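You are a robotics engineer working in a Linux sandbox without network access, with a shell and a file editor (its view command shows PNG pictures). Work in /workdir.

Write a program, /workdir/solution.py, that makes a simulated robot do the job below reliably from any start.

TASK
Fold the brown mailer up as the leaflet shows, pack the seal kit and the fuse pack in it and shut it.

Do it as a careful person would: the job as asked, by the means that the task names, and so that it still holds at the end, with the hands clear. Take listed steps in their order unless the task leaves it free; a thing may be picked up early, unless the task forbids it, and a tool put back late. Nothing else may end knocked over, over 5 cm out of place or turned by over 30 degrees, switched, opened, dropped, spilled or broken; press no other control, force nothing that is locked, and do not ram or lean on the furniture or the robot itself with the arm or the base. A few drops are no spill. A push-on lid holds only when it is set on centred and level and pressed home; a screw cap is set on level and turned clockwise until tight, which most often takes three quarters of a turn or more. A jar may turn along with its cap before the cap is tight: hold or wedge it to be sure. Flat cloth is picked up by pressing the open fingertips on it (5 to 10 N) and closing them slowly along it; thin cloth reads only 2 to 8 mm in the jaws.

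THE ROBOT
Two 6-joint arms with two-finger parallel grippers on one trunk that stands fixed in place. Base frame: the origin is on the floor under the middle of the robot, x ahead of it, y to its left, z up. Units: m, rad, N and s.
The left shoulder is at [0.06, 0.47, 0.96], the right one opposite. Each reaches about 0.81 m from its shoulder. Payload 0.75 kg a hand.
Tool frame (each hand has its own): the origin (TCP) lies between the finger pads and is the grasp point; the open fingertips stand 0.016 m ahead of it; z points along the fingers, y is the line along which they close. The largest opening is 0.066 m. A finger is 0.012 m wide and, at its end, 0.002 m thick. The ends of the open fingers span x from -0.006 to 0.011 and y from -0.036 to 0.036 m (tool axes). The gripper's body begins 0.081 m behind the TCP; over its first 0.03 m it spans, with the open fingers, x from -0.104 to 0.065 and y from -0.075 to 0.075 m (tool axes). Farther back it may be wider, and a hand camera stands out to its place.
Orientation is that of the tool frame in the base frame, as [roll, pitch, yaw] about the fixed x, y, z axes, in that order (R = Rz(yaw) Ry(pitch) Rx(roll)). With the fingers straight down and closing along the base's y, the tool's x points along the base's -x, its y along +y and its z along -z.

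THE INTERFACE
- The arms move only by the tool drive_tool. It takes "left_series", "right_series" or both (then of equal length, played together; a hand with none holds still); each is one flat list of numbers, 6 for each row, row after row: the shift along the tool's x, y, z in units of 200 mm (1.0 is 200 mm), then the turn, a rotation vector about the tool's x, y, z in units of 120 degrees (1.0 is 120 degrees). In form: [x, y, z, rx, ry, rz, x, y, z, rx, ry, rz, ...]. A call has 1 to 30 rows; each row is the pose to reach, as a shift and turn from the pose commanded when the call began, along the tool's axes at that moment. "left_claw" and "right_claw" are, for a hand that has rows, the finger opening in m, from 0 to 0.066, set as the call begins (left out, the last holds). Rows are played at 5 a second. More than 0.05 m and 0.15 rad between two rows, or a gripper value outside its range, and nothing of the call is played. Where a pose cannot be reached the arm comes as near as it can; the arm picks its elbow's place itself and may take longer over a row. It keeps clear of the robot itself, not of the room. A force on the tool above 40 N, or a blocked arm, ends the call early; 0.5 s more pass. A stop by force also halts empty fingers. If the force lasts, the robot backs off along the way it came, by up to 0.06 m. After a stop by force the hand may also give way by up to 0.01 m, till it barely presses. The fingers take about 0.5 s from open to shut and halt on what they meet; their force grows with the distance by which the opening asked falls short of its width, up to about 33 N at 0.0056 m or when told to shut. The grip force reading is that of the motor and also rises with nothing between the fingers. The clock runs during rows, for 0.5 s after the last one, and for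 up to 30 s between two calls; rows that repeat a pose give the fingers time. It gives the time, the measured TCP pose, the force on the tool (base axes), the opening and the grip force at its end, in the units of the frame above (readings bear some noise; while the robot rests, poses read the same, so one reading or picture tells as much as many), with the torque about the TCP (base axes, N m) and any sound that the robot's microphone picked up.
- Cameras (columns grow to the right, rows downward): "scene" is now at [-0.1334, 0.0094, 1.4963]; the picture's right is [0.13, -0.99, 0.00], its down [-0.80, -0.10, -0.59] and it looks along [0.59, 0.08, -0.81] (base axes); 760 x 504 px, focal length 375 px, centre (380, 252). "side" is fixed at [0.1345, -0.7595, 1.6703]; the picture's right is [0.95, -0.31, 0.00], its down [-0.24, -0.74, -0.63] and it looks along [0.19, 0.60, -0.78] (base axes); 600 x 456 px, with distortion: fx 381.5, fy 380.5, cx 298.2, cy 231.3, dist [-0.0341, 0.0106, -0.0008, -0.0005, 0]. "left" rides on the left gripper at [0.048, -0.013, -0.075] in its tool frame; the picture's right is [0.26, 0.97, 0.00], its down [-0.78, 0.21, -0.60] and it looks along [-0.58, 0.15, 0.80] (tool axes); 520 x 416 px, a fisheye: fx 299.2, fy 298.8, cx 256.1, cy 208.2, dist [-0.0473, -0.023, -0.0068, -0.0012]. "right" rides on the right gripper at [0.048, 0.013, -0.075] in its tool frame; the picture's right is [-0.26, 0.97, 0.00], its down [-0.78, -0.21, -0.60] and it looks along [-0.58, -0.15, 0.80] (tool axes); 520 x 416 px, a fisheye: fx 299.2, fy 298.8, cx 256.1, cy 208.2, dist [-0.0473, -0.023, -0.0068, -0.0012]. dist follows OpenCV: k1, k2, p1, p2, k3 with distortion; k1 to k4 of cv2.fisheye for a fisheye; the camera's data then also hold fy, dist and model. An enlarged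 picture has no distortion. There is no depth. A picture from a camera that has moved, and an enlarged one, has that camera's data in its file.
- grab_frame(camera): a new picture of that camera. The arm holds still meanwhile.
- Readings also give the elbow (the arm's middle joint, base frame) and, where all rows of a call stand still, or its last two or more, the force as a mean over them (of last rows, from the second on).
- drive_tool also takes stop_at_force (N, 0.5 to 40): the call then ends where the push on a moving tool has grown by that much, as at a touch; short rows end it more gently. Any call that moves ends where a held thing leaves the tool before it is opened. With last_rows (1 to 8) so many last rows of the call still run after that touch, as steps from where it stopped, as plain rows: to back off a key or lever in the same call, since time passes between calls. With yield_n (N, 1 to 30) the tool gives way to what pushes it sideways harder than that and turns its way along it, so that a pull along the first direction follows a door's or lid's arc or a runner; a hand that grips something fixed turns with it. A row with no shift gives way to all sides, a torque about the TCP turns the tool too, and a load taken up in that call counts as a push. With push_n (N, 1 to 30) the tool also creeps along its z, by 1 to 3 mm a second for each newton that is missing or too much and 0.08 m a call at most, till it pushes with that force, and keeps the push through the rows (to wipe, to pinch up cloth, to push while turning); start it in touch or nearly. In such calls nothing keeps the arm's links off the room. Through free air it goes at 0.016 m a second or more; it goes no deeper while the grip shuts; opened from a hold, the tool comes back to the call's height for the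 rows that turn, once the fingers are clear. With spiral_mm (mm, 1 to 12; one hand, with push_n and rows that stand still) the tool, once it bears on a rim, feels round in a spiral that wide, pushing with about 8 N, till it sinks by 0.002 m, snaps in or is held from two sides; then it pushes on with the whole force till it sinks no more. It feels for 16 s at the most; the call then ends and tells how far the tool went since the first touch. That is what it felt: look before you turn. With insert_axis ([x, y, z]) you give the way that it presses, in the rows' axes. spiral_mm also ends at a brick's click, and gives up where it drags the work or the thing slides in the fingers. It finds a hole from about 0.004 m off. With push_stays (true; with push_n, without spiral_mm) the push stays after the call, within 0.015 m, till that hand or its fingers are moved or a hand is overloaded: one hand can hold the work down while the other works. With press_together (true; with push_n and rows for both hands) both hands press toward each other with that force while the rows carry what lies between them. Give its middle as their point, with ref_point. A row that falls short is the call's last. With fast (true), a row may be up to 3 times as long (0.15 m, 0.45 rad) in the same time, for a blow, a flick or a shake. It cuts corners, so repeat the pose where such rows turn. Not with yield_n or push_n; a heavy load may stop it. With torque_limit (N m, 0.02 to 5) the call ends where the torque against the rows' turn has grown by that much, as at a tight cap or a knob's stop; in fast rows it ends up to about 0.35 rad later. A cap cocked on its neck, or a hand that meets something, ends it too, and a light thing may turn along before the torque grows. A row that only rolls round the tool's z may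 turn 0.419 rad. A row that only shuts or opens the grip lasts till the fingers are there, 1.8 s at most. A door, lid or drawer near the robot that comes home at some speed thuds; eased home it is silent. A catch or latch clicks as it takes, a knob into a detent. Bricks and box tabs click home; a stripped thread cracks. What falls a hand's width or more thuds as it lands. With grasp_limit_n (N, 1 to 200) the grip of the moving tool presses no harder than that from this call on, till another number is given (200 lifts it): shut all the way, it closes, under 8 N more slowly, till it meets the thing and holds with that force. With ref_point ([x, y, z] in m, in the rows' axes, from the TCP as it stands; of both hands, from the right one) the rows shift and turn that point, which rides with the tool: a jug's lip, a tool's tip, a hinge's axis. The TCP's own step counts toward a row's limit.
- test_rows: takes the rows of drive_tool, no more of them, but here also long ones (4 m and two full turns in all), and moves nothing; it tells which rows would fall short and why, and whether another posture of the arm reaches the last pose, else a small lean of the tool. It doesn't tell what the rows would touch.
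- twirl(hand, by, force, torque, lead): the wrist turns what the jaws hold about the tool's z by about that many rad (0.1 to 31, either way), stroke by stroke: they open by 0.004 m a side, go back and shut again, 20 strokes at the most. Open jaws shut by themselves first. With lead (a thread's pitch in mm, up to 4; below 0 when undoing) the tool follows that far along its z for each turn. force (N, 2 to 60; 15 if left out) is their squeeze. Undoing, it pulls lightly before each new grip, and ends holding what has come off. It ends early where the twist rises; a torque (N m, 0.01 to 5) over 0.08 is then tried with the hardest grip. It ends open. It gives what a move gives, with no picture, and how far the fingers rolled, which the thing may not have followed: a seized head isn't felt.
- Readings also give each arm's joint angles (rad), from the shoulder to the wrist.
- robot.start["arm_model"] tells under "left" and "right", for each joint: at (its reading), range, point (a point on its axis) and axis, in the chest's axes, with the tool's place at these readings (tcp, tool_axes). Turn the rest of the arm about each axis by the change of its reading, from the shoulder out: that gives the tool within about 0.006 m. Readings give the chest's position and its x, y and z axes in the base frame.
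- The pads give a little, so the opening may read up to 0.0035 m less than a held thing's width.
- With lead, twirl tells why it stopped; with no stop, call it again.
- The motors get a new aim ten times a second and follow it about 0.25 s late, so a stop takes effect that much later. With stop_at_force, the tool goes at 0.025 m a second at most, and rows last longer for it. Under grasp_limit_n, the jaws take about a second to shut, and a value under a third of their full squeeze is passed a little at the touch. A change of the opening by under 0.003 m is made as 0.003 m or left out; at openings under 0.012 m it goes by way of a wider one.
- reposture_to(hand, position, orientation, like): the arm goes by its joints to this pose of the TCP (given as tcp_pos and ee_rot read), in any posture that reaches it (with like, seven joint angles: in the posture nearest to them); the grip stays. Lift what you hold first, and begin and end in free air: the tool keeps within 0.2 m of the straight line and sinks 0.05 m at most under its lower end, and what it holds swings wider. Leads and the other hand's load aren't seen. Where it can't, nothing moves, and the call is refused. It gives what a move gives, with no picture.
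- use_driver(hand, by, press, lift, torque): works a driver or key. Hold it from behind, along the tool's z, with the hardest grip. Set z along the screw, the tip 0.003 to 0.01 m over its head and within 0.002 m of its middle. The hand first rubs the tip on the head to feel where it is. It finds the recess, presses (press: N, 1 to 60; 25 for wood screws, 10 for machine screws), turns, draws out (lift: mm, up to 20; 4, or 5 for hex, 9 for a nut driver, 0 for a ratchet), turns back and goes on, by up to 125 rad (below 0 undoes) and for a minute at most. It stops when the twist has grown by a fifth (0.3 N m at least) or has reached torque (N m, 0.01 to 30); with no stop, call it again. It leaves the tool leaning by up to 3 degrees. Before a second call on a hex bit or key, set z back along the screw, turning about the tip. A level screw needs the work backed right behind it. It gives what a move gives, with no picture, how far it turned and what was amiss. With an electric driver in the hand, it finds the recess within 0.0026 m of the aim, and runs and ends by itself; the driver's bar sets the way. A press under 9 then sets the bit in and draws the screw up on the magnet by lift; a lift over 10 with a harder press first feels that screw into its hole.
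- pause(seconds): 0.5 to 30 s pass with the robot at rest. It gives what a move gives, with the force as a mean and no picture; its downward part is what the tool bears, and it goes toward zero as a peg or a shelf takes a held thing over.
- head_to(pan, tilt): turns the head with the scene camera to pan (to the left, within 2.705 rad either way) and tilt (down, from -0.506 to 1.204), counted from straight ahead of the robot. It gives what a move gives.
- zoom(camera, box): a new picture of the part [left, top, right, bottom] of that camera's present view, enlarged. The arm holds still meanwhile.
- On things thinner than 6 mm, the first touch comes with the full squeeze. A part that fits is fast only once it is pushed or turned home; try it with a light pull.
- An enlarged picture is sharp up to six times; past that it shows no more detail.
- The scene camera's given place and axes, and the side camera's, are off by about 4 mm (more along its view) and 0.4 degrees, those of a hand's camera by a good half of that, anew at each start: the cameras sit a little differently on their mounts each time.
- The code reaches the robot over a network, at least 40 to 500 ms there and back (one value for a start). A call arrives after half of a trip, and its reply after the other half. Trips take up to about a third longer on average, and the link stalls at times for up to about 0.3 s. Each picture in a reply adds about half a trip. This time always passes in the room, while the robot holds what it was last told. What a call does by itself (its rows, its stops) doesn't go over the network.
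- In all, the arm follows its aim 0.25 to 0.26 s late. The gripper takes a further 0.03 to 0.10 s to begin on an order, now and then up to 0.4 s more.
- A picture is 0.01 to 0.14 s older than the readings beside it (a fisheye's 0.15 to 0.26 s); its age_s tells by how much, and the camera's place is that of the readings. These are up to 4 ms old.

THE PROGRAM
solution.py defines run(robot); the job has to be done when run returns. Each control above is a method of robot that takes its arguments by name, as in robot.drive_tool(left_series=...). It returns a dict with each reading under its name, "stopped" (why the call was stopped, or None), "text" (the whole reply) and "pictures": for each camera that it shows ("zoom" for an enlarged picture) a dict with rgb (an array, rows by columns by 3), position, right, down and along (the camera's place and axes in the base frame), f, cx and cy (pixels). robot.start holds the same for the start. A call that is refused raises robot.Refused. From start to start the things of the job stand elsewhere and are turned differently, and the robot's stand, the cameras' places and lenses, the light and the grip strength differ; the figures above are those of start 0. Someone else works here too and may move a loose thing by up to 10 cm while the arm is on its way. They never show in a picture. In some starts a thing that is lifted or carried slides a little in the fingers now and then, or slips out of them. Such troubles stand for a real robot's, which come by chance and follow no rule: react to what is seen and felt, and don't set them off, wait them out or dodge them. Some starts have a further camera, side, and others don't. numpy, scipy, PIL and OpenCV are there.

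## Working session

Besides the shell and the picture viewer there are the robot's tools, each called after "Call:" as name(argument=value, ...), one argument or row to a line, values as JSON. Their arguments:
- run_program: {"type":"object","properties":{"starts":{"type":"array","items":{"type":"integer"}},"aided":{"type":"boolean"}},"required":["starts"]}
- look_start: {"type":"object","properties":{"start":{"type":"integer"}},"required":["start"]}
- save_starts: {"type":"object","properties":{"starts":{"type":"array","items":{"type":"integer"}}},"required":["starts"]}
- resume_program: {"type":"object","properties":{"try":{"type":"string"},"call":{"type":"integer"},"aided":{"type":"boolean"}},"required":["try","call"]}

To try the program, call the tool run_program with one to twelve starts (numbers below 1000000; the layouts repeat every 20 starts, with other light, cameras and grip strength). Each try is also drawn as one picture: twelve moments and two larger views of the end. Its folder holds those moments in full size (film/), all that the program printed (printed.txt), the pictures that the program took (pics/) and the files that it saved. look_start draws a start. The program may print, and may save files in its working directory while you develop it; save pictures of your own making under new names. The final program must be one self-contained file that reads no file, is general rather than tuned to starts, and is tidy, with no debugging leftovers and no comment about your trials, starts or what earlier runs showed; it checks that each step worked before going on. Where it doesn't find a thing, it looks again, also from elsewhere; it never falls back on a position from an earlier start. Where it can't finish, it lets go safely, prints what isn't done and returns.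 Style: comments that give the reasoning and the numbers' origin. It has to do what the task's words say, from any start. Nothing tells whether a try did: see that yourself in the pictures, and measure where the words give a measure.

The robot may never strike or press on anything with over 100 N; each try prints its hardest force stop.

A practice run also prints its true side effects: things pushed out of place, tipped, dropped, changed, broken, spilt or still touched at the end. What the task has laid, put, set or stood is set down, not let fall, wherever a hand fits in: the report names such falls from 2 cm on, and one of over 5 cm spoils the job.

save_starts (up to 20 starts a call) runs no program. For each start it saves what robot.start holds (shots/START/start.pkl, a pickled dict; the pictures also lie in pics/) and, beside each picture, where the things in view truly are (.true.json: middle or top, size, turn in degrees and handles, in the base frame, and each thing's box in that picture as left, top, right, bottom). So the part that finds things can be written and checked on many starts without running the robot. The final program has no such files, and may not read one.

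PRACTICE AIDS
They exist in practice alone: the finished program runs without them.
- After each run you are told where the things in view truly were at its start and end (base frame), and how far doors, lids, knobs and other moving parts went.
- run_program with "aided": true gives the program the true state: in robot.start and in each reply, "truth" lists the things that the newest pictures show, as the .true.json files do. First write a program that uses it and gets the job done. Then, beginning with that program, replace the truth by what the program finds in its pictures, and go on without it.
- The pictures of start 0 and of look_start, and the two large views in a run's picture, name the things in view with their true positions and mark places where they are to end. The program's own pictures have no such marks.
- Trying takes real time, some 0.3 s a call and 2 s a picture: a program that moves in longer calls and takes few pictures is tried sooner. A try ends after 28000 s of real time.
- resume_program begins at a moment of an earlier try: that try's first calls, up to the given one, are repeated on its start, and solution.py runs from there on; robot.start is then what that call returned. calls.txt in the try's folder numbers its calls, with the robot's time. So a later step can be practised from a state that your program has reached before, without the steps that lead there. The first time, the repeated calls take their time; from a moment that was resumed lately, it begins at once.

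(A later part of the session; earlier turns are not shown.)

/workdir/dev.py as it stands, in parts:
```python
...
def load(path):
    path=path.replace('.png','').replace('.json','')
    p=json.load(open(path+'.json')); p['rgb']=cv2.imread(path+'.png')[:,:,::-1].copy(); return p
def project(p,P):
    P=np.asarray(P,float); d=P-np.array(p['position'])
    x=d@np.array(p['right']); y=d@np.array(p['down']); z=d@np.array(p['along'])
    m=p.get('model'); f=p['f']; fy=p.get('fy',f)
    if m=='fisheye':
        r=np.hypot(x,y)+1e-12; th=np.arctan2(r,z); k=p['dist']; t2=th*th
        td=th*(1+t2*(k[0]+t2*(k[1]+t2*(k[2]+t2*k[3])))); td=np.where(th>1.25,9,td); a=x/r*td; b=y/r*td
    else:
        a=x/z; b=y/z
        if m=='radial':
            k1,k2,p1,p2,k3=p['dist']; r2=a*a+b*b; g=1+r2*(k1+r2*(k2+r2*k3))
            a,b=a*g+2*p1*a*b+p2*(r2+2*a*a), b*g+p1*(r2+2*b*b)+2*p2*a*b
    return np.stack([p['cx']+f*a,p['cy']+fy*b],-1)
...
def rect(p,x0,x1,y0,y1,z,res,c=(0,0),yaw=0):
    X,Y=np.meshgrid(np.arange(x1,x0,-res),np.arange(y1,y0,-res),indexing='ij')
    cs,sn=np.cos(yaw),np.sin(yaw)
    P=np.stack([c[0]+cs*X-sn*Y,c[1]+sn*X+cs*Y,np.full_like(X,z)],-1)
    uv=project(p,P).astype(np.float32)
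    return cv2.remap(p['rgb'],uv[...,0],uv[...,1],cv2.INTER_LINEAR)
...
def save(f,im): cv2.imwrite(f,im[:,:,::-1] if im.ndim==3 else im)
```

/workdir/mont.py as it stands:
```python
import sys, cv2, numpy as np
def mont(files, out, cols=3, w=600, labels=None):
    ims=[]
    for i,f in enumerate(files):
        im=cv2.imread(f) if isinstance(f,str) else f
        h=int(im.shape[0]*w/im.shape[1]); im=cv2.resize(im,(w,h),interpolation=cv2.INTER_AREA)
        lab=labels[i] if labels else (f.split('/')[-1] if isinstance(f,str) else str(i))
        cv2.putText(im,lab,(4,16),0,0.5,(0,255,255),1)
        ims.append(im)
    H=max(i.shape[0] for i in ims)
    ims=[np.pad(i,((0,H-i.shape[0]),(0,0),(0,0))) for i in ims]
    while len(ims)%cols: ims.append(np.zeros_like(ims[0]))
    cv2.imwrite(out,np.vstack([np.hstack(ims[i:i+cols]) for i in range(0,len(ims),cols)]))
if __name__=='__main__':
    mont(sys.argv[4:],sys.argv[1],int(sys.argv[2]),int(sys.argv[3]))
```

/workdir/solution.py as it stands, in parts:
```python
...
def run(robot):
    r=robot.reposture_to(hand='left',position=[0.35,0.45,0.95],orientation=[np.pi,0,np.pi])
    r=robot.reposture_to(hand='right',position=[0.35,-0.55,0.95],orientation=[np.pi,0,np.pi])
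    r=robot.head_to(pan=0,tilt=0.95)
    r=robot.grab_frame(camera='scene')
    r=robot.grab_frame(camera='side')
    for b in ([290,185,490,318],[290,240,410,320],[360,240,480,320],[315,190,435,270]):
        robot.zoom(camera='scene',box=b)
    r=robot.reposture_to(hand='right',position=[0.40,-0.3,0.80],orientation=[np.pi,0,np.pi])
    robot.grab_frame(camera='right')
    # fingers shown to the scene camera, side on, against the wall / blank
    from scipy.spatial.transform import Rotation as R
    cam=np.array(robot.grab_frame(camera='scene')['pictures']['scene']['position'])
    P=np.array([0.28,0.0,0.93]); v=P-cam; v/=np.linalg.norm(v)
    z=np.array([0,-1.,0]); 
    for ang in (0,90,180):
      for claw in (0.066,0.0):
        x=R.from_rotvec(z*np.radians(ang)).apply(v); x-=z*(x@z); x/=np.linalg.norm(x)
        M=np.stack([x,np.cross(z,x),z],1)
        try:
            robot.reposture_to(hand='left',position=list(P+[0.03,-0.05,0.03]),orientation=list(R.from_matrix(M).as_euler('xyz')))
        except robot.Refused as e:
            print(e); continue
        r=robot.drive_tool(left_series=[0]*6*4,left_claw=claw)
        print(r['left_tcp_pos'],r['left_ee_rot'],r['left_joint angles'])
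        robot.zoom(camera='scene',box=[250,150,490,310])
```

View /workdir/tmp/a.png

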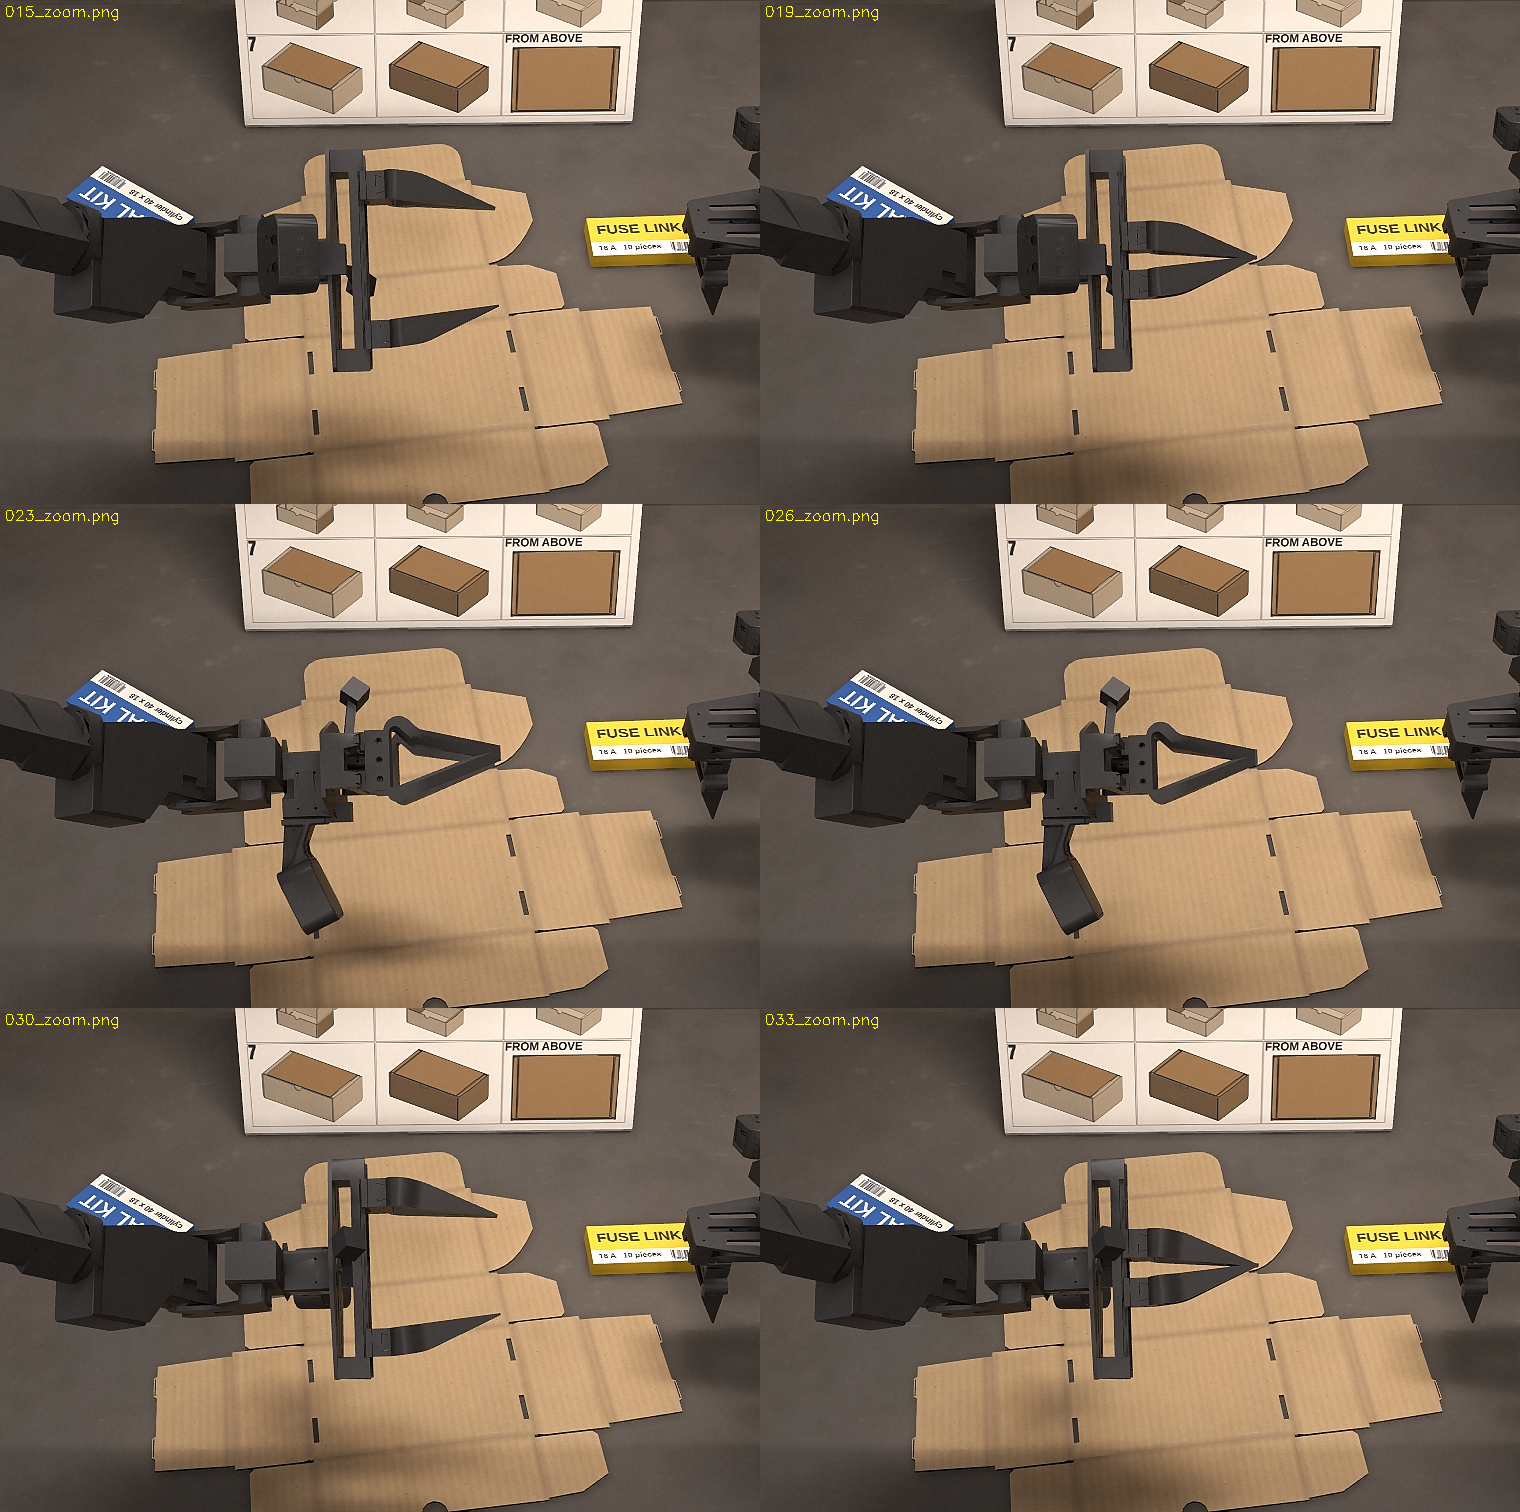

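View /workdir/tmp/b.png

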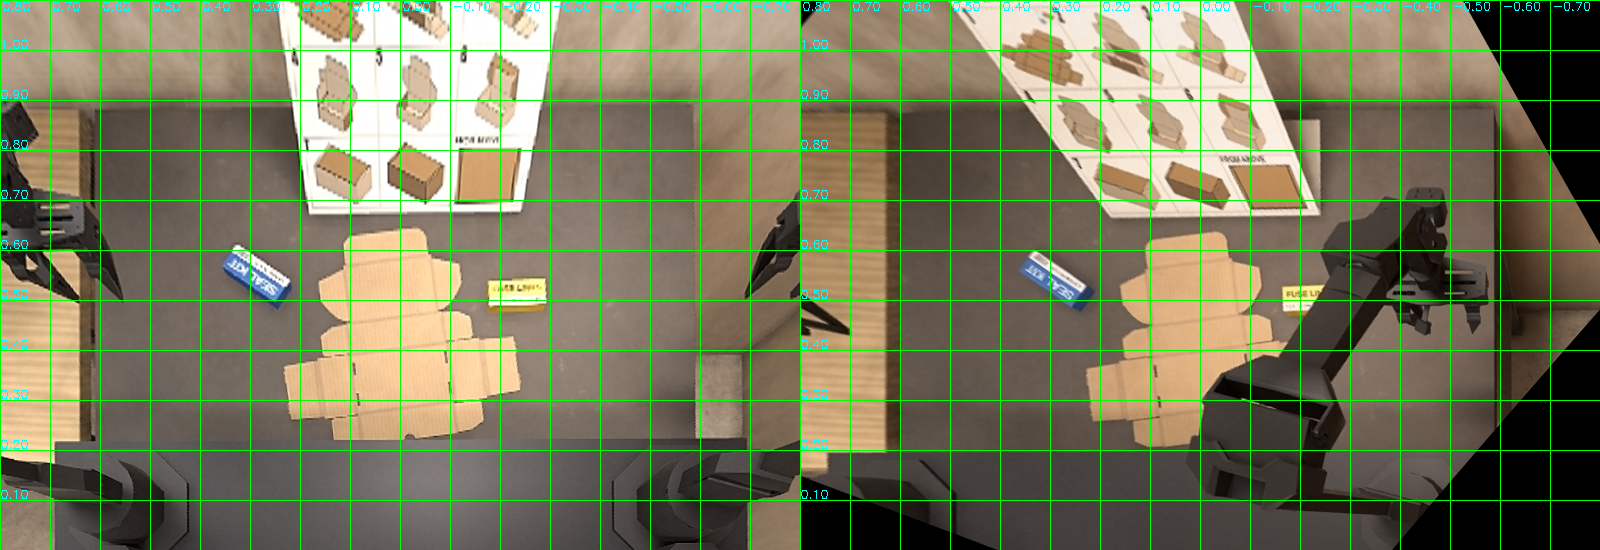

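```bash
cd /workdir && python - <<'EOF'
from dev import *
# hinge places in the mailer frame from the truth files
acc={}
for i in range(20):
    T={}
    for c in ('scene','left','right','side'):
        for t in json.load(open(f'shots/{i}/pics/000_{c}.true.json'))['things']: T[t['name']]=t
    m=T['brown mailer']; c=np.array(m['centre'][:2])
    k=[n for n in T if n.endswith('inner wall')][0]; d=np.array(T[k]['centre'][:2])-c
    if 'right' in k: d=-d
    v=d/np.linalg.norm(d); u=np.array([v[1],-v[0]])
    if i==6: print('yaw6',np.degrees(np.arctan2(u[1],u[0])))
    if 'leaflet' in T: print(i,T['leaflet'])
    for n,t in T.items():
        if 'pivot' in t:
            f=lambda p:[(np.array(p[:2])-c)@u,(np.array(p[:2])-c)@v,p[2]]
            acc.setdefault(n,[]).append(f(t['pivot'])+f(t['centre'])+(f(t['handles'][0]) if 'handles' in t else [0,0,0]))
for n,a in acc.items(): print(n,len(a),np.round(np.mean(a,0)*1000,1))
p=load('runs/004_start6/pics/006_zoom')
im=rect(p,-0.135,0.305,-0.245,0.02,0.743,0.00033,(0.343,-0.005),np.radians(7.1))
H,W=im.shape[:2]
for x in np.arange(-0.13,0.3,0.01):
  for y in np.arange(-0.24,0.02,0.01):
    r=int(round((0.305-x)/0.00033));c=int(round((0.02-y)/0.00033)); big=round(x*100)%5==0 and round(y*100)%5==0
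    cv2.circle(im,(c,r),3 if big else 1,(0,255,0),-1)
    if big: cv2.putText(im,'%d,%d'%(round(x*1000),round(y*1000)),(c+3,r-3),0,0.35,(0,255,255))
save('tmp/a.png',im)
EOF
```

```text
1 {'name': 'leaflet', 'centre': [0.715, 0.077, 0.873], 'size': [0.42, 0.193, 0.265], 'yaw': -87.0, 'tilt': 0, 'foot_top_z': [0.74, 1.005], 'box': [7, 83, 243, 284]}
yaw6 7.196235429081373
12 {'name': 'leaflet', 'centre': [0.699, 0.044, 0.873], 'size': [0.42, 0.193, 0.265], 'yaw': -85.0, 'tilt': 0, 'foot_top_z': [0.74, 1.005], 'box': [412, 103, 571, 344]}
brown mailer left back ear 16 [ 91.4  95.1 741.   89.2 121.4 741.   85.2 142.  741. ]
brown mailer left outer wall 17 [1.000e-01 9.840e+01 7.410e+02 1.000e-01 1.301e+02 7.410e+02 0.000e+00
 0.000e+00 0.000e+00]
brown mailer left wall top 17 [  0.  161.3 741.    0.  165.1 741.    0.    0.    0. ]
brown mailer left inner wall 15 [ 2.000e-01  1.682e+02  7.410e+02 -1.000e-01  1.993e+02  7.410e+02
 -0.000e+00  2.225e+02  7.410e+02]
brown mailer left lid wing 14 [177.9  87.3 741.  180.  110.6 741.  192.1 133.3 741. ]
brown mailer back wall 20 [5.91e+01 0.00e+00 7.41e+02 9.07e+01 1.00e-01 7.41e+02 0.00e+00 0.00e+00
 0.00e+00]
brown mailer left front ear 13 [-91.1  95.1 741.  -89.1 121.3 741.  -85.1 142.  741. ]
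brown mailer lid 14 [ 1.219e+02 -2.000e-01  7.410e+02  1.796e+02  1.000e-01  7.410e+02
  0.000e+00  0.000e+00  0.000e+00]
brown mailer front wall 9 [-5.90e+01  3.00e-01  7.41e+02 -9.01e+01  4.00e-01  7.41e+02  0.00e+00
  0.00e+00  0.00e+00]
brown mailer tuck flap 7 [2.365e+02 2.000e-01 7.410e+02 2.646e+02 2.000e-01 7.410e+02 2.845e+02
 2.000e-01 7.410e+02]
brown mailer right back ear 19 [  91.2  -94.8  741.    89.1 -121.1  741.    85.2 -141.9  741. ]
brown mailer right outer wall 19 [ 1.00e-01 -9.82e+01  7.41e+02  1.00e-01 -1.30e+02  7.41e+02  0.00e+00
  0.00e+00  0.00e+00]
brown mailer right lid wing 12 [ 177.8  -87.   741.   180.2 -110.4  741.   192.3 -133.2  741. ]
brown mailer right wall top 16 [-1.000e-01 -1.612e+02  7.410e+02 -1.000e-01 -1.647e+02  7.410e+02
  0.000e+00  0.000e+00  0.000e+00]
brown mailer right inner wall 15 [-1.000e-01 -1.679e+02  7.410e+02 -1.000e-01 -1.991e+02  7.410e+02
  0.000e+00 -2.224e+02  7.410e+02]
brown mailer right front ear 13 [ -91.2  -94.7  741.   -89.2 -121.2  741.   -85.3 -141.9  741. ]
```

View /workdir/tmp/a.png

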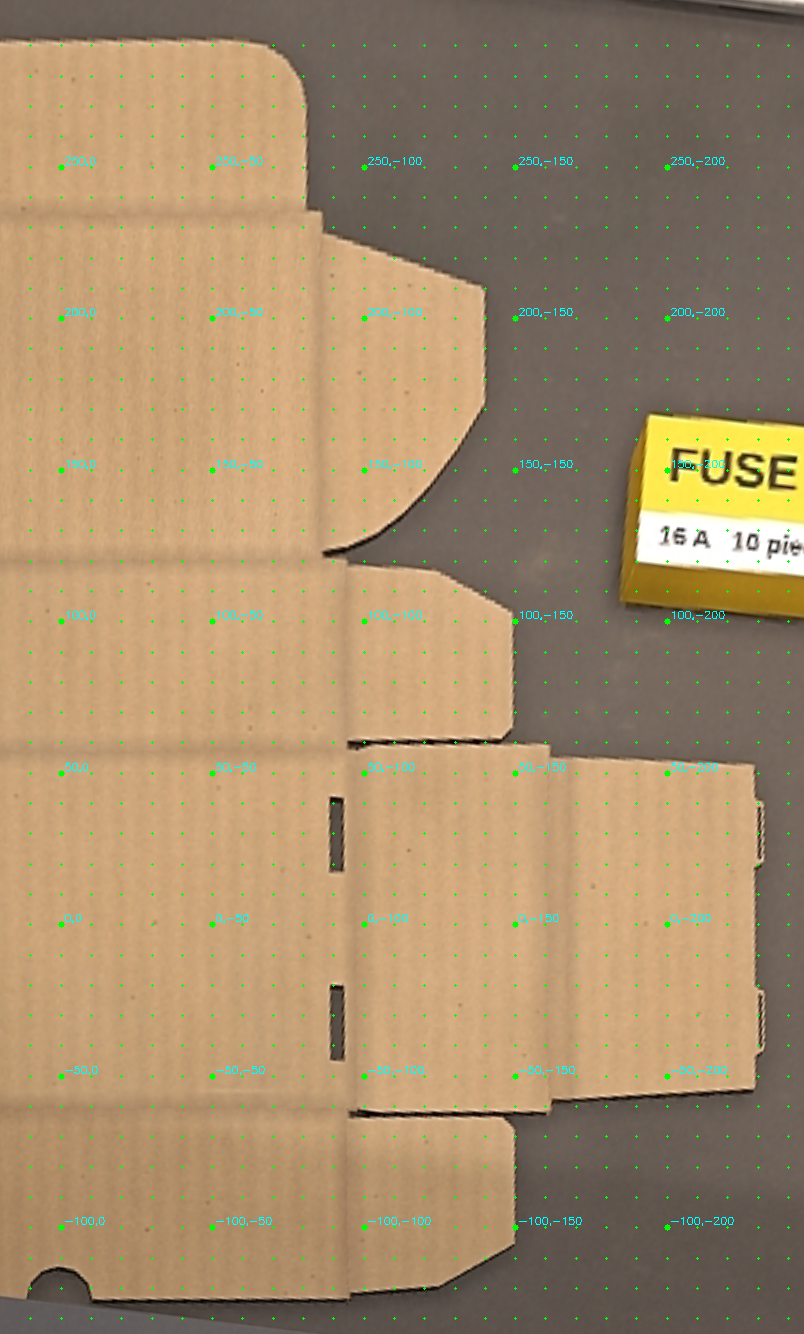

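View /workdir/runs/004_start6/pics/008_zoom.png

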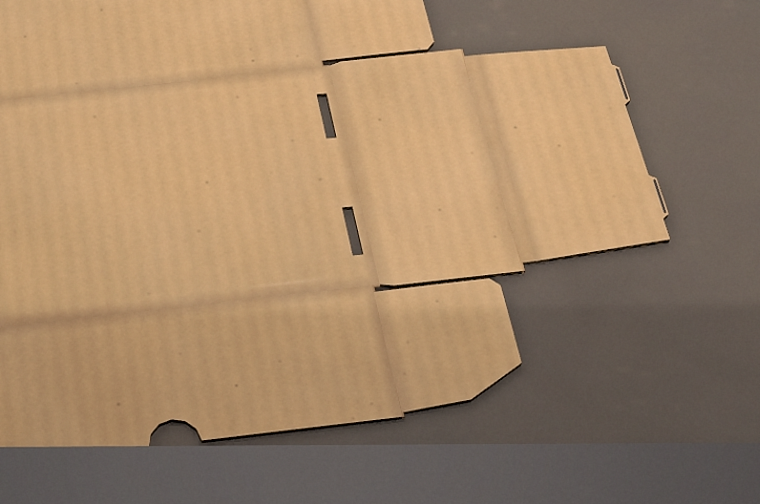

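```bash
cd /workdir
cat > lib0.py <<'EOF'
import numpy as np, cv2, time, pickle
from scipy.spatial.transform import Rotation as Rot
TZ=0.74; TIP=0.016
rad=np.radians; deg=np.degrees
def unit(v): v=np.asarray(v,float); return v/np.linalg.norm(v)
def rot(axis,a): return Rot.from_rotvec(unit(axis)*rad(a)).as_matrix()
def tool(z,x):
    z=unit(z); x=np.asarray(x,float); x=unit(x-z*(x@z)); return np.stack([x,np.cross(z,x),z],1)
DOWN=tool([0,0,-1],[-1,0,0])
class Bot:
    def __init__(s,robot):
        s.r=robot; s.last=robot.start; s.cmd={}; s.n=0
        for h in('left','right'): s.cmd[h]=s.meas(h)
    def meas(s,h):
        R=Rot.from_euler('xyz',s.last[h+'_ee_rot']).as_matrix()
        return np.array(s.last[h+'_tcp_pos'])+TIP*R[:,2],R
    def keep(s,r):
        s.n+=1
        if 'left_tcp_pos' in r: s.last=r
        if 'truth' in r: s.last['truth']=r['truth']
        if r['stopped']: print('STOP',r['stopped'])
        for k in r:
            if k not in s.r.start and 'joints allow' not in k and k!='taken' and 'times' not in k: print('  >',k,r[k])
        return r
    def jump(s,h,p,R,**k):
        s.keep(s.r.reposture_to(hand=h,position=[float(v) for v in p-TIP*R[:,2]],orientation=[float(v) for v in Rot.from_matrix(R).as_euler('xyz')],**k)); s.cmd[h]=(np.array(p,float),R)
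    def go(s,left=None,right=None,step=0.02,turn=0.12,claw={},hold=0,**k):
        W={h:w if isinstance(w,list) else [w] for h,w in(('left',left),('right',right)) if w is not None}
        rows={h:[] for h in W}; cur=dict(s.cmd)
        for i in range(max(len(w) for w in W.values())):
            seg={}; n=1
            for h,w in W.items():
                p,R=w[min(i,len(w)-1)]; p0,R0=cur[h]; R=R0 if R is None else R; p=np.asarray(p,float)
                rv=Rot.from_matrix(R0.T@R).as_rotvec(); seg[h]=(p0,R0,p-p0,rv); cur[h]=(p,R)
                n=max(n,int(np.ceil(np.linalg.norm(p-p0)/step-1e-6)),int(np.ceil(np.linalg.norm(rv)/turn-1e-6)))
            for h,(p0,R0,d,rv) in seg.items():
                rows[h]+=[(p0+d*j/n,R0@Rot.from_rotvec(rv*j/n).as_matrix()) for j in range(1,n+1)]
        for h in rows: rows[h]+=[rows[h][-1]]*hold
        N=len(next(iter(rows.values())))
        for a in range(0,N,24):
            kw=dict(k)
            for h in rows:
                p0,R0=s.cmd[h]; ser=[]
                for p,R in rows[h][a:a+24]:
                    ser+=list(R0.T@(p-TIP*R[:,2]-p0+TIP*R0[:,2])/0.2)+list(Rot.from_matrix(R0.T@R).as_rotvec()/rad(120))
                kw[h+'_series']=[float(v) for v in ser]
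                if h in claw: kw[h+'_claw']=claw[h]
            r=s.keep(s.r.drive_tool(**kw))
            for h in rows: s.cmd[h]=s.meas(h) if r['stopped'] else rows[h][a:a+24][-1]
            if r['stopped']: break
        return r
    def truth(s): return {t['name'].replace('brown mailer ',''):t for t in s.last['truth']}
    def angles(s): return ' '.join('%s=%.0f'%(''.join(w[0] for w in n.split()) if ' ' in n else n,t['now']) for n,t in sorted(s.truth().items()) if 'now' in t and abs(t['now'])>0.5)
    def say(s,tag,hs=('left','right')):
        m=s.truth().get('brown mailer',{})
        print(s.n,tag,'|',*['%s %s e%s F%s'%(h[0],np.round(s.loc(s.meas(h)[0]),1),np.round(s.F.T@(s.meas(h)[0]-s.cmd[h][0])*1000,1),np.round(s.F.T@s.last[h+'_ft_force'],0)) for h in hs],'|',m.get('centre'),m.get('yaw'),m.get('tilt'),s.angles())
    def frame(s,c=None,psi=None):
        if c is None:
            m=s.truth()['brown mailer']; c=m['centre']; psi=m['yaw']+90
        s.o=np.array([c[0],c[1],TZ]); s.F=rot([0,0,1],psi)
    def P(s,u,v,w): return s.o+s.F@np.array([u,v,w])/1000
    def loc(s,p): return s.F.T@(p-s.o)*1000
    def T(s,z,x): return s.F@tool(z,x)
    def pic(s,cam):
        r=s.keep(s.r.grab_frame(camera=cam)); return r['pictures'][cam]
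    def zoom(s,cam,P,half):
        if not hasattr(s,'cams'): s.cams={}
        if cam not in s.cams: s.cams[cam]=s.r.start['pictures'].get(cam) or s.pic(cam)
        c=s.cams[cam]; d=P-np.array(c['position']); z=d@c['along']; u=c['cx']+c['f']*(d@c['right'])/z; v=c['cy']+c['f']*(d@c['down'])/z; h=c['f']*half/z
        H,W=c['rgb'].shape[:2]
        return s.keep(s.r.zoom(camera=cam,box=[int(max(0,u-h*W/H)),int(max(0,v-h)),int(min(W,u+h*W/H)),int(min(H,v+h))]))['pictures']['zoom']
np.set_printoptions(suppress=True,linewidth=200)
EOF
cat > e1.py <<'EOF'
def run(robot):
    b=Bot(robot); b.frame(); P=b.P
    RL=b.T([0,-0.3,-1],[0,1,0]); 
    RR=b.T([0,0.7,-1],[-1,0,0])
    b.jump('left',P(0,40,100),RL); b.jump('right',P(0,-260,80),RR)
    b.go(left=(P(0,40,20),RL),right=(P(0,-250,20),RR),claw={'left':0,'right':0},hold=3); b.say('above')
    for z in (10,5,0,-5,-10):
        b.go(left=(P(0,40,z),RL),right=(P(0,-250,max(z,-5)),RR),step=0.005); b.say('z%d'%z)
    for v in (-240,-235,-230,-225,-220,-215):
        b.go(right=(P(0,v,-2),RR),step=0.005); b.say('v%d'%v,['right'])
    b.zoom('scene',P(0,-220,10),0.06); b.pic('right')
    for a in (3,6,10,15,20,30):
        b.go(right=(P(0,-98-115*np.cos(rad(a)),115*np.sin(rad(a))),RR),step=0.005); b.say('a%d'%a,['right'])
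    b.zoom('scene',P(0,-180,30),0.1); b.say('pic',[])
EOF
cat lib0.py e1.py > solution.py
```

```text
(no output)
```

Call:
run_program(
  starts=[6],
  aided=true,
)

```text
start 6: the program ran to its end; ended at 25 s after 23 calls; force stops 1, the hardest at 41 N; side effects: none; picture: runs/005_start6/film.png
truly, at the start (base frame, m): brown mailer middle [0.343, -0.005, 0.741], turned -83.0 degrees; seal kit middle [0.539, 0.279, 0.749], turned 55.0 degrees; brown mailer inside top [0.347, -0.004, 0.743], turned -83.0 degrees; fuse pack middle [0.5, -0.23, 0.749], turned -88.0 degrees; brown mailer left outer wall middle [0.327, 0.124, 0.741], turned to -0.0 degrees (shut 90.0, open 0.0); brown mailer left wall top middle [0.323, 0.159, 0.741], turned to 0.0 degrees (shut 90.0, open 0.0); brown mailer left inner wall middle [0.318, 0.193, 0.741], turned to 0.0 degrees (shut 90.0, open 0.0); brown mailer left back ear middle [0.416, 0.126, 0.741], turned to 0.0 degrees (shut 90.0, open 0.0); brown mailer left front ear middle [0.239, 0.104, 0.741], turned to -0.0 degrees (shut 90.0, open 0.0); brown mailer back wall middle [0.433, 0.006, 0.741], turned to -0.0 degrees (shut 90.0, open 0.0); brown mailer front wall middle [0.253, -0.016, 0.741], turned to 0.0 degrees (shut 90.0, open 0.0); brown mailer left lid wing middle [0.508, 0.127, 0.741], turned to 0.0 degrees (shut 90.0, open 0.0); brown mailer lid middle [0.521, 0.017, 0.741], turned to -0.0 degrees (shut 90.0, open 0.0); brown mailer right outer wall middle [0.359, -0.134, 0.741], turned to -0.0 degrees (shut 90.0, open 0.0); brown mailer right back ear middle [0.446, -0.114, 0.741], turned to 0.0 degrees (shut 90.0, open 0.0); brown mailer right front ear middle [0.269, -0.136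, 0.741], turned to -0.0 degrees (shut 90.0, open 0.0)
truly, at the end (base frame, m): brown mailer middle [0.341, 0.011, 0.742], turned -85.0 degrees; seal kit middle [0.539, 0.279, 0.749], turned 55.0 degrees; brown mailer inside top [0.345, 0.011, 0.743], turned -85.0 degrees; fuse pack middle [0.5, -0.23, 0.749], turned -88.0 degrees; brown mailer right inner wall middle [0.358, -0.188, 0.742], turned to 0.0 degrees (shut 90.0, open 0.0); brown mailer right wall top middle [0.355, -0.154, 0.742], turned to 0.0 degrees (shut 90.0, open 0.0); brown mailer front wall middle [0.251, 0.003, 0.742], turned to 0.0 degrees (shut 90.0, open 0.0); brown mailer back wall middle [0.431, 0.018, 0.742], turned to -0.0 degrees (shut 90.0, open 0.0); brown mailer left outer wall middle [0.33, 0.14, 0.742], turned to -0.0 degrees (shut 90.0, open 0.0); brown mailer right outer wall middle [0.352, -0.119, 0.742], turned to 0.0 degrees (shut 90.0, open 0.0); brown mailer left front ear middle [0.242, 0.124, 0.742], turned to 0.0 degrees (shut 90.0, open 0.0); brown mailer left back ear middle [0.42, 0.139, 0.742], turned to 0.0 degrees (shut 90.0, open 0.0); brown mailer left wall top middle [0.327, 0.175, 0.742], turned to 0.0 degrees (shut 90.0, open 0.0); brown mailer right back ear middle [0.44, -0.102, 0.742], turned to 0.0 degrees (shut 90.0, open 0.0); brown mailer right front ear middle [0.263, -0.118, 0.742], turned to 0.1 degrees (shut 90.0, open 0.0); brown mailer left inner wall middle [0.324, 0.209, 0.742], turned to 0.0 degrees (shut 90.0, open 0.0)
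truly, parts that move: brown mailer left outer wall turns from 90 (shut) to 0 (open) degrees: -0 at the start, -0 to -0 on the way, -0 at the end; brown mailer left wall top turns from 90 (shut) to 0 (open) degrees: 0 at the start, 0 to 0 on the way, 0 at the end; brown mailer left inner wall turns from 90 (shut) to 0 (open) degrees: 0 at the start, 0 to 0 on the way, 0 at the end; brown mailer left back ear turns from 90 (shut) to 0 (open) degrees: 0 at the start, 0 to 0 on the way, 0 at the end; brown mailer left front ear turns from 90 (shut) to 0 (open) degrees: -0 at the start, -0 to -0 on the way, 0 at the end; brown mailer back wall turns from 90 (shut) to 0 (open) degrees: -0 at the start, -0 to -0 on the way, -0 at the end; brown mailer front wall turns from 90 (shut) to 0 (open) degrees: 0 at the start, 0 to 0 on the way, 0 at the end; brown mailer left lid wing turns from 90 (shut) to 0 (open) degrees: 0 at the start, 0 to 0 on the way, 0 at the end
.8    1.9] e[-5.1 -0.8 -3.1] F[-3. -2.  4.] | [0.343, -0.005, 0.741] -83.0 0 
6 z0 | l [-0.5 41.2  1.9] e[-0.5  1.2  1.9] F[-3.  6. 12.] r [  -5.2 -251.2    0.4] e[-5.2 -1.2  0.4] F[-8. -5. 14.] | [0.343, -0.005, 0.741] -83.0 0 
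7 z-5 | l [ 0.  40.4  1.7] e[0.  0.4 6.7] F[-6. 13. 22.] r [  -4.9 -251.3    0.2] e[-4.9 -1.3  5.2] F[-14.  -8.  27.] | [0.343, -0.005, 0.741] -83.0 0 
8 z-10 | l [ 0.1 40.3  1.7] e[ 0.1  0.3 11.7] F[-9. 18. 29.] r [  -4.8 -251.4   -0. ] e[-4.8 -1.4  5. ] F[-15.  -8.  27.] | [0.343, -0.005, 0.741] -83.0 0 
9 v-240 | r [  -4.5 -251.     0.1] e[ -4.5 -11.    2.1] F[-18. -14.  27.] | [0.343, -0.005, 0.741] -83.0 0 
10 v-235 | r [  -2.9 -249.5    0.1] e[ -2.9 -14.5   2.1] F[-17. -15.  29.] | [0.343, -0.005, 0.741] -83.0 0 
11 v-230 | r [  -0.5 -247.1    0.2] e[ -0.5 -17.1   2.2] F[-15. -17.  27.] | [0.343, -0.005, 0.741] -83.0 0 
STOP stopped in row 1 (left hand): the force on the tool passed its limit at 41 N (the readings are from after the stop); the commanded pose is now the measured one
  > stops so far 1, the hardest at 41 N
  > stopped in row 1 (left hand) the force on the tool passed its limit at 41 N (the readings are from after the stop); the commanded pose is now the measured one
12 v-225 | r [   1.7 -244.2    0.9] e[0. 0. 0.] F[2. 0. 1.] | [0.343, -0.005, 0.741] -83.0 0 
  > stops so far 1, the hardest at 41 N
13 v-220 | r [   3.7 -231.9    0.5] e[  3.7 -11.9   2.5] F[-6. -8.  8.] | [0.343, -0.005, 0.741] -83.0 0 
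  > stops so far 1, the hardest at 41 N
14 v-215 | r [   4.6 -229.8    0.3] e[  4.6 -14.8   2.3] F[ -8. -11.  15.] | [0.342, -0.003, 0.742] -83.0 0 
  > stops so far 1, the hardest at 41 N
17 a3 | r [   0.4 -221.4    0.5] e[ 0.4 -8.6 -5.5] F[ 0. -2. -4.] | [0.342, 0.005, 0.742] -84.0 0 
  > stops so far 1, the hardest at 41 N
18 a6 | r [  -3.7 -215.5    4.6] e[-3.7 -3.1 -7.4] F[ 1.  0. -5.] | [0.341, 0.011, 0.742] -85.0 0 
  > stops so far 1, the hardest at 41 N
19 a10 | r [  -2.1 -214.6   13. ] e[-2.1 -3.3 -7. ] F[ 3.  1. -6.] | [0.341, 0.011, 0.742] -85.0 0 
  > stops so far 1, the hardest at 41 N
20 a15 | r [  -2.3 -212.4   22.9] e[-2.3 -3.4 -6.9] F[ 3.  1. -4.] | [0.341, 0.011, 0.742] -85.0 0 
  > stops so far 1, the hardest at 41 N
21 a20 | r [  -3.4 -210.    30.5] e[-3.4 -4.  -8.8] F[ 1. -0. -5.] | [0.341, 0.011, 0.742] -85.0 0 
  > stops so far 1, the hardest at 41 N
22 a30 | r [  -5.  -202.    48.2] e[-5.  -4.4 -9.3] F[-0.  1. -6.] | [0.341, 0.011, 0.742] -85.0 0 
23 pic | | [0.341, 0.011, 0.742] -85.0 0
```

```bash
cd /workdir; D=$(ls -d runs/* | tail -1); head -c 2000 $D/printed.txt; python mont.py tmp/a.png 3 600 $(ls $D/pics/*.png | grep -v /000_)
```

```text
  > left_mean force [0.27, -0.87, 2.73]
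  > right_mean force [0.28, -0.49, 2.56]
3 above | l [-0.7 41.1 17.5] e[-0.7  1.1 -2.5] F[-0. -1.  2.] r [  -2.2 -250.5   18. ] e[-2.2 -0.5 -2. ] F[1. 0. 2.] | [0.343, -0.005, 0.741] -83.0 0 
4 z10 | l [-1.4 42.1  6.8] e[-1.4  2.1 -3.2] F[ 0. -0.  3.] r [  -4.6 -251.     6.3] e[-4.6 -1.  -3.7] F[-3. -1.  3.] | [0.343, -0.005, 0.741] -83.0 0 
5 z5 | l [-0.8 42.1  2. ] e[-0.8  2.1 -3. ] F[-0.  1.  4.] r [  -5.1 -250.8    1.9] e[-5.1 -0.8 -3.1] F[-3. -2.  4.] | [0.343, -0.005, 0.741] -83.0 0 
6 z0 | l [-0.5 41.2  1.9] e[-0.5  1.2  1.9] F[-3.  6. 12.] r [  -5.2 -251.2    0.4] e[-5.2 -1.2  0.4] F[-8. -5. 14.] | [0.343, -0.005, 0.741] -83.0 0 
7 z-5 | l [ 0.  40.4  1.7] e[0.  0.4 6.7] F[-6. 13. 22.] r [  -4.9 -251.3    0.2] e[-4.9 -1.3  5.2] F[-14.  -8.  27.] | [0.343, -0.005, 0.741] -83.0 0 
8 z-10 | l [ 0.1 40.3  1.7] e[ 0.1  0.3 11.7] F[-9. 18. 29.] r [  -4.8 -251.4   -0. ] e[-4.8 -1.4  5. ] F[-15.  -8.  27.] | [0.343, -0.005, 0.741] -83.0 0 
9 v-240 | r [  -4.5 -251.     0.1] e[ -4.5 -11.    2.1] F[-18. -14.  27.] | [0.343, -0.005, 0.741] -83.0 0 
10 v-235 | r [  -2.9 -249.5    0.1] e[ -2.9 -14.5   2.1] F[-17. -15.  29.] | [0.343, -0.005, 0.741] -83.0 0 
11 v-230 | r [  -0.5 -247.1    0.2] e[ -0.5 -17.1   2.2] F[-15. -17.  27.] | [0.343, -0.005, 0.741] -83.0 0 
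STOP stopped in row 1 (left hand): the force on the tool passed its limit at 41 N (the readings are from after the stop); the commanded pose is now the measured one
  > stops so far 1, the hardest at 41 N
  > stopped in row 1 (left hand) the force on the tool passed its limit at 41 N (the readings are from after the stop); the commanded pose is now the measured one
12 v-225 | r [   1.7 -244.2    0.9] e[0. 0. 0.] F[2. 0. 1.] | [0.343, -0.005, 0.741] -83.0 0 
  > stops so far 1, the hardest at 41 N
13 v-220 | r [   3.7 -231.9    0.5] e[  3.7 -11.9   2.5] F[-6. -8.  8.] | [0.343, -0.005, 0.741] -83.0 0 
  > stops so far 1, the hardest at 41 N
14 v-215 | r [   4.6 -229.8    0
```

View /workdir/tmp/a.png

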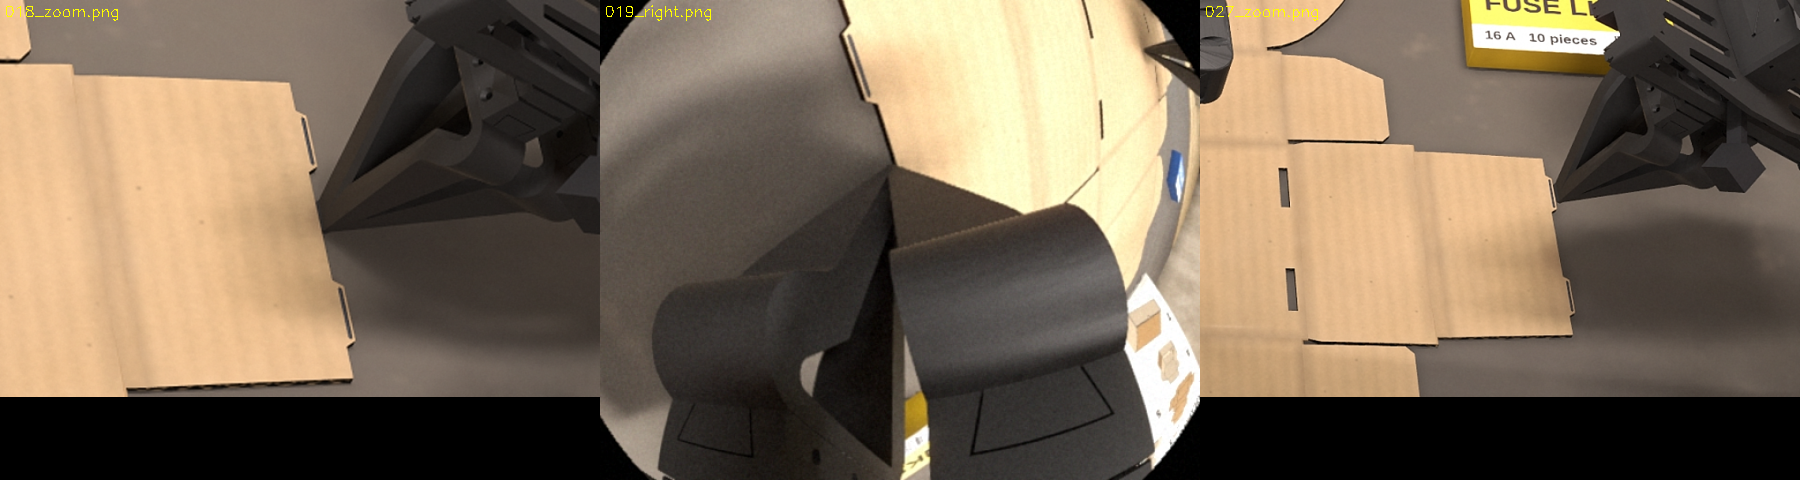

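```bash
cd /workdir && sed -i "s/and 'times' not in k: print/and 'times' not in k and 'mean force' not in k and 'stops so far' not in k and 'stopped in' not in k: print/" lib0.py && cat > e1.py <<'EOF'
def run(robot):
    b=Bot(robot); b.frame(); P=b.P
    RL=b.T([0,-0.3,-1],[0,1,0]); 
    RR=b.T([0,0.7,-1],[-1,0,0])
    ax=lambda R,d=(0,0,-1):[float(v) for v in R.T@np.array(d,float)]
    b.jump('left',P(0,40,100),RL); b.jump('right',P(0,-260,80),RR)
    b.go(left=(P(0,40,10),RL),right=(P(0,-245,10),RR),claw={'left':0,'right':0},hold=3); b.say('above')
    b.go(left=(P(0,40,10),RL),hold=6,push_n=12,push_stays=True,insert_axis=ax(RL)); b.say('hold')
    b.zoom('scene',P(0,-150,10),0.1)
    for tilt in (35,55,15):
        b.frame()
        RR=b.T([0,np.tan(rad(tilt)),-1],[-1,0,0])
        b.jump('right',P(0,-245,30),RR)
        b.go(right=(P(0,-240,8),RR))
        b.go(right=(P(0,-240,3),RR)); b.say('down %d'%tilt,['right'])
        for v in (-230,-225,-220,-215):
            b.go(right=(P(0,v,3),RR),step=0.005); b.say('v%d'%v,['right'])
        for a in (3,6,10,20):
            b.go(right=(P(0,-98-115*np.cos(rad(a)),115*np.sin(rad(a))),RR),step=0.005); b.say('a%d'%a,['right'])
        b.zoom('scene',P(0,-180,30),0.1); b.say('pic')
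        b.go(right=(P(0,-250,40),RR))
EOF
cat lib0.py e1.py > solution.py; cat > last.sh <<'EOF'
#!/bin/bash
# last.sh cols width [first] [count] : montage of the newest run's pictures
cd /workdir; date; D=${D:-$(ls -d runs/* | sort -V | tail -1)}; echo $D
python mont.py tmp/a.png ${1:-3} ${2:-520} $(ls $D/pics/*.png | grep -v /000_ | sort -V | tail -n +${3:-1} | head -${4:-24})
EOF
chmod +x last.sh
```

```text
(no output)
```

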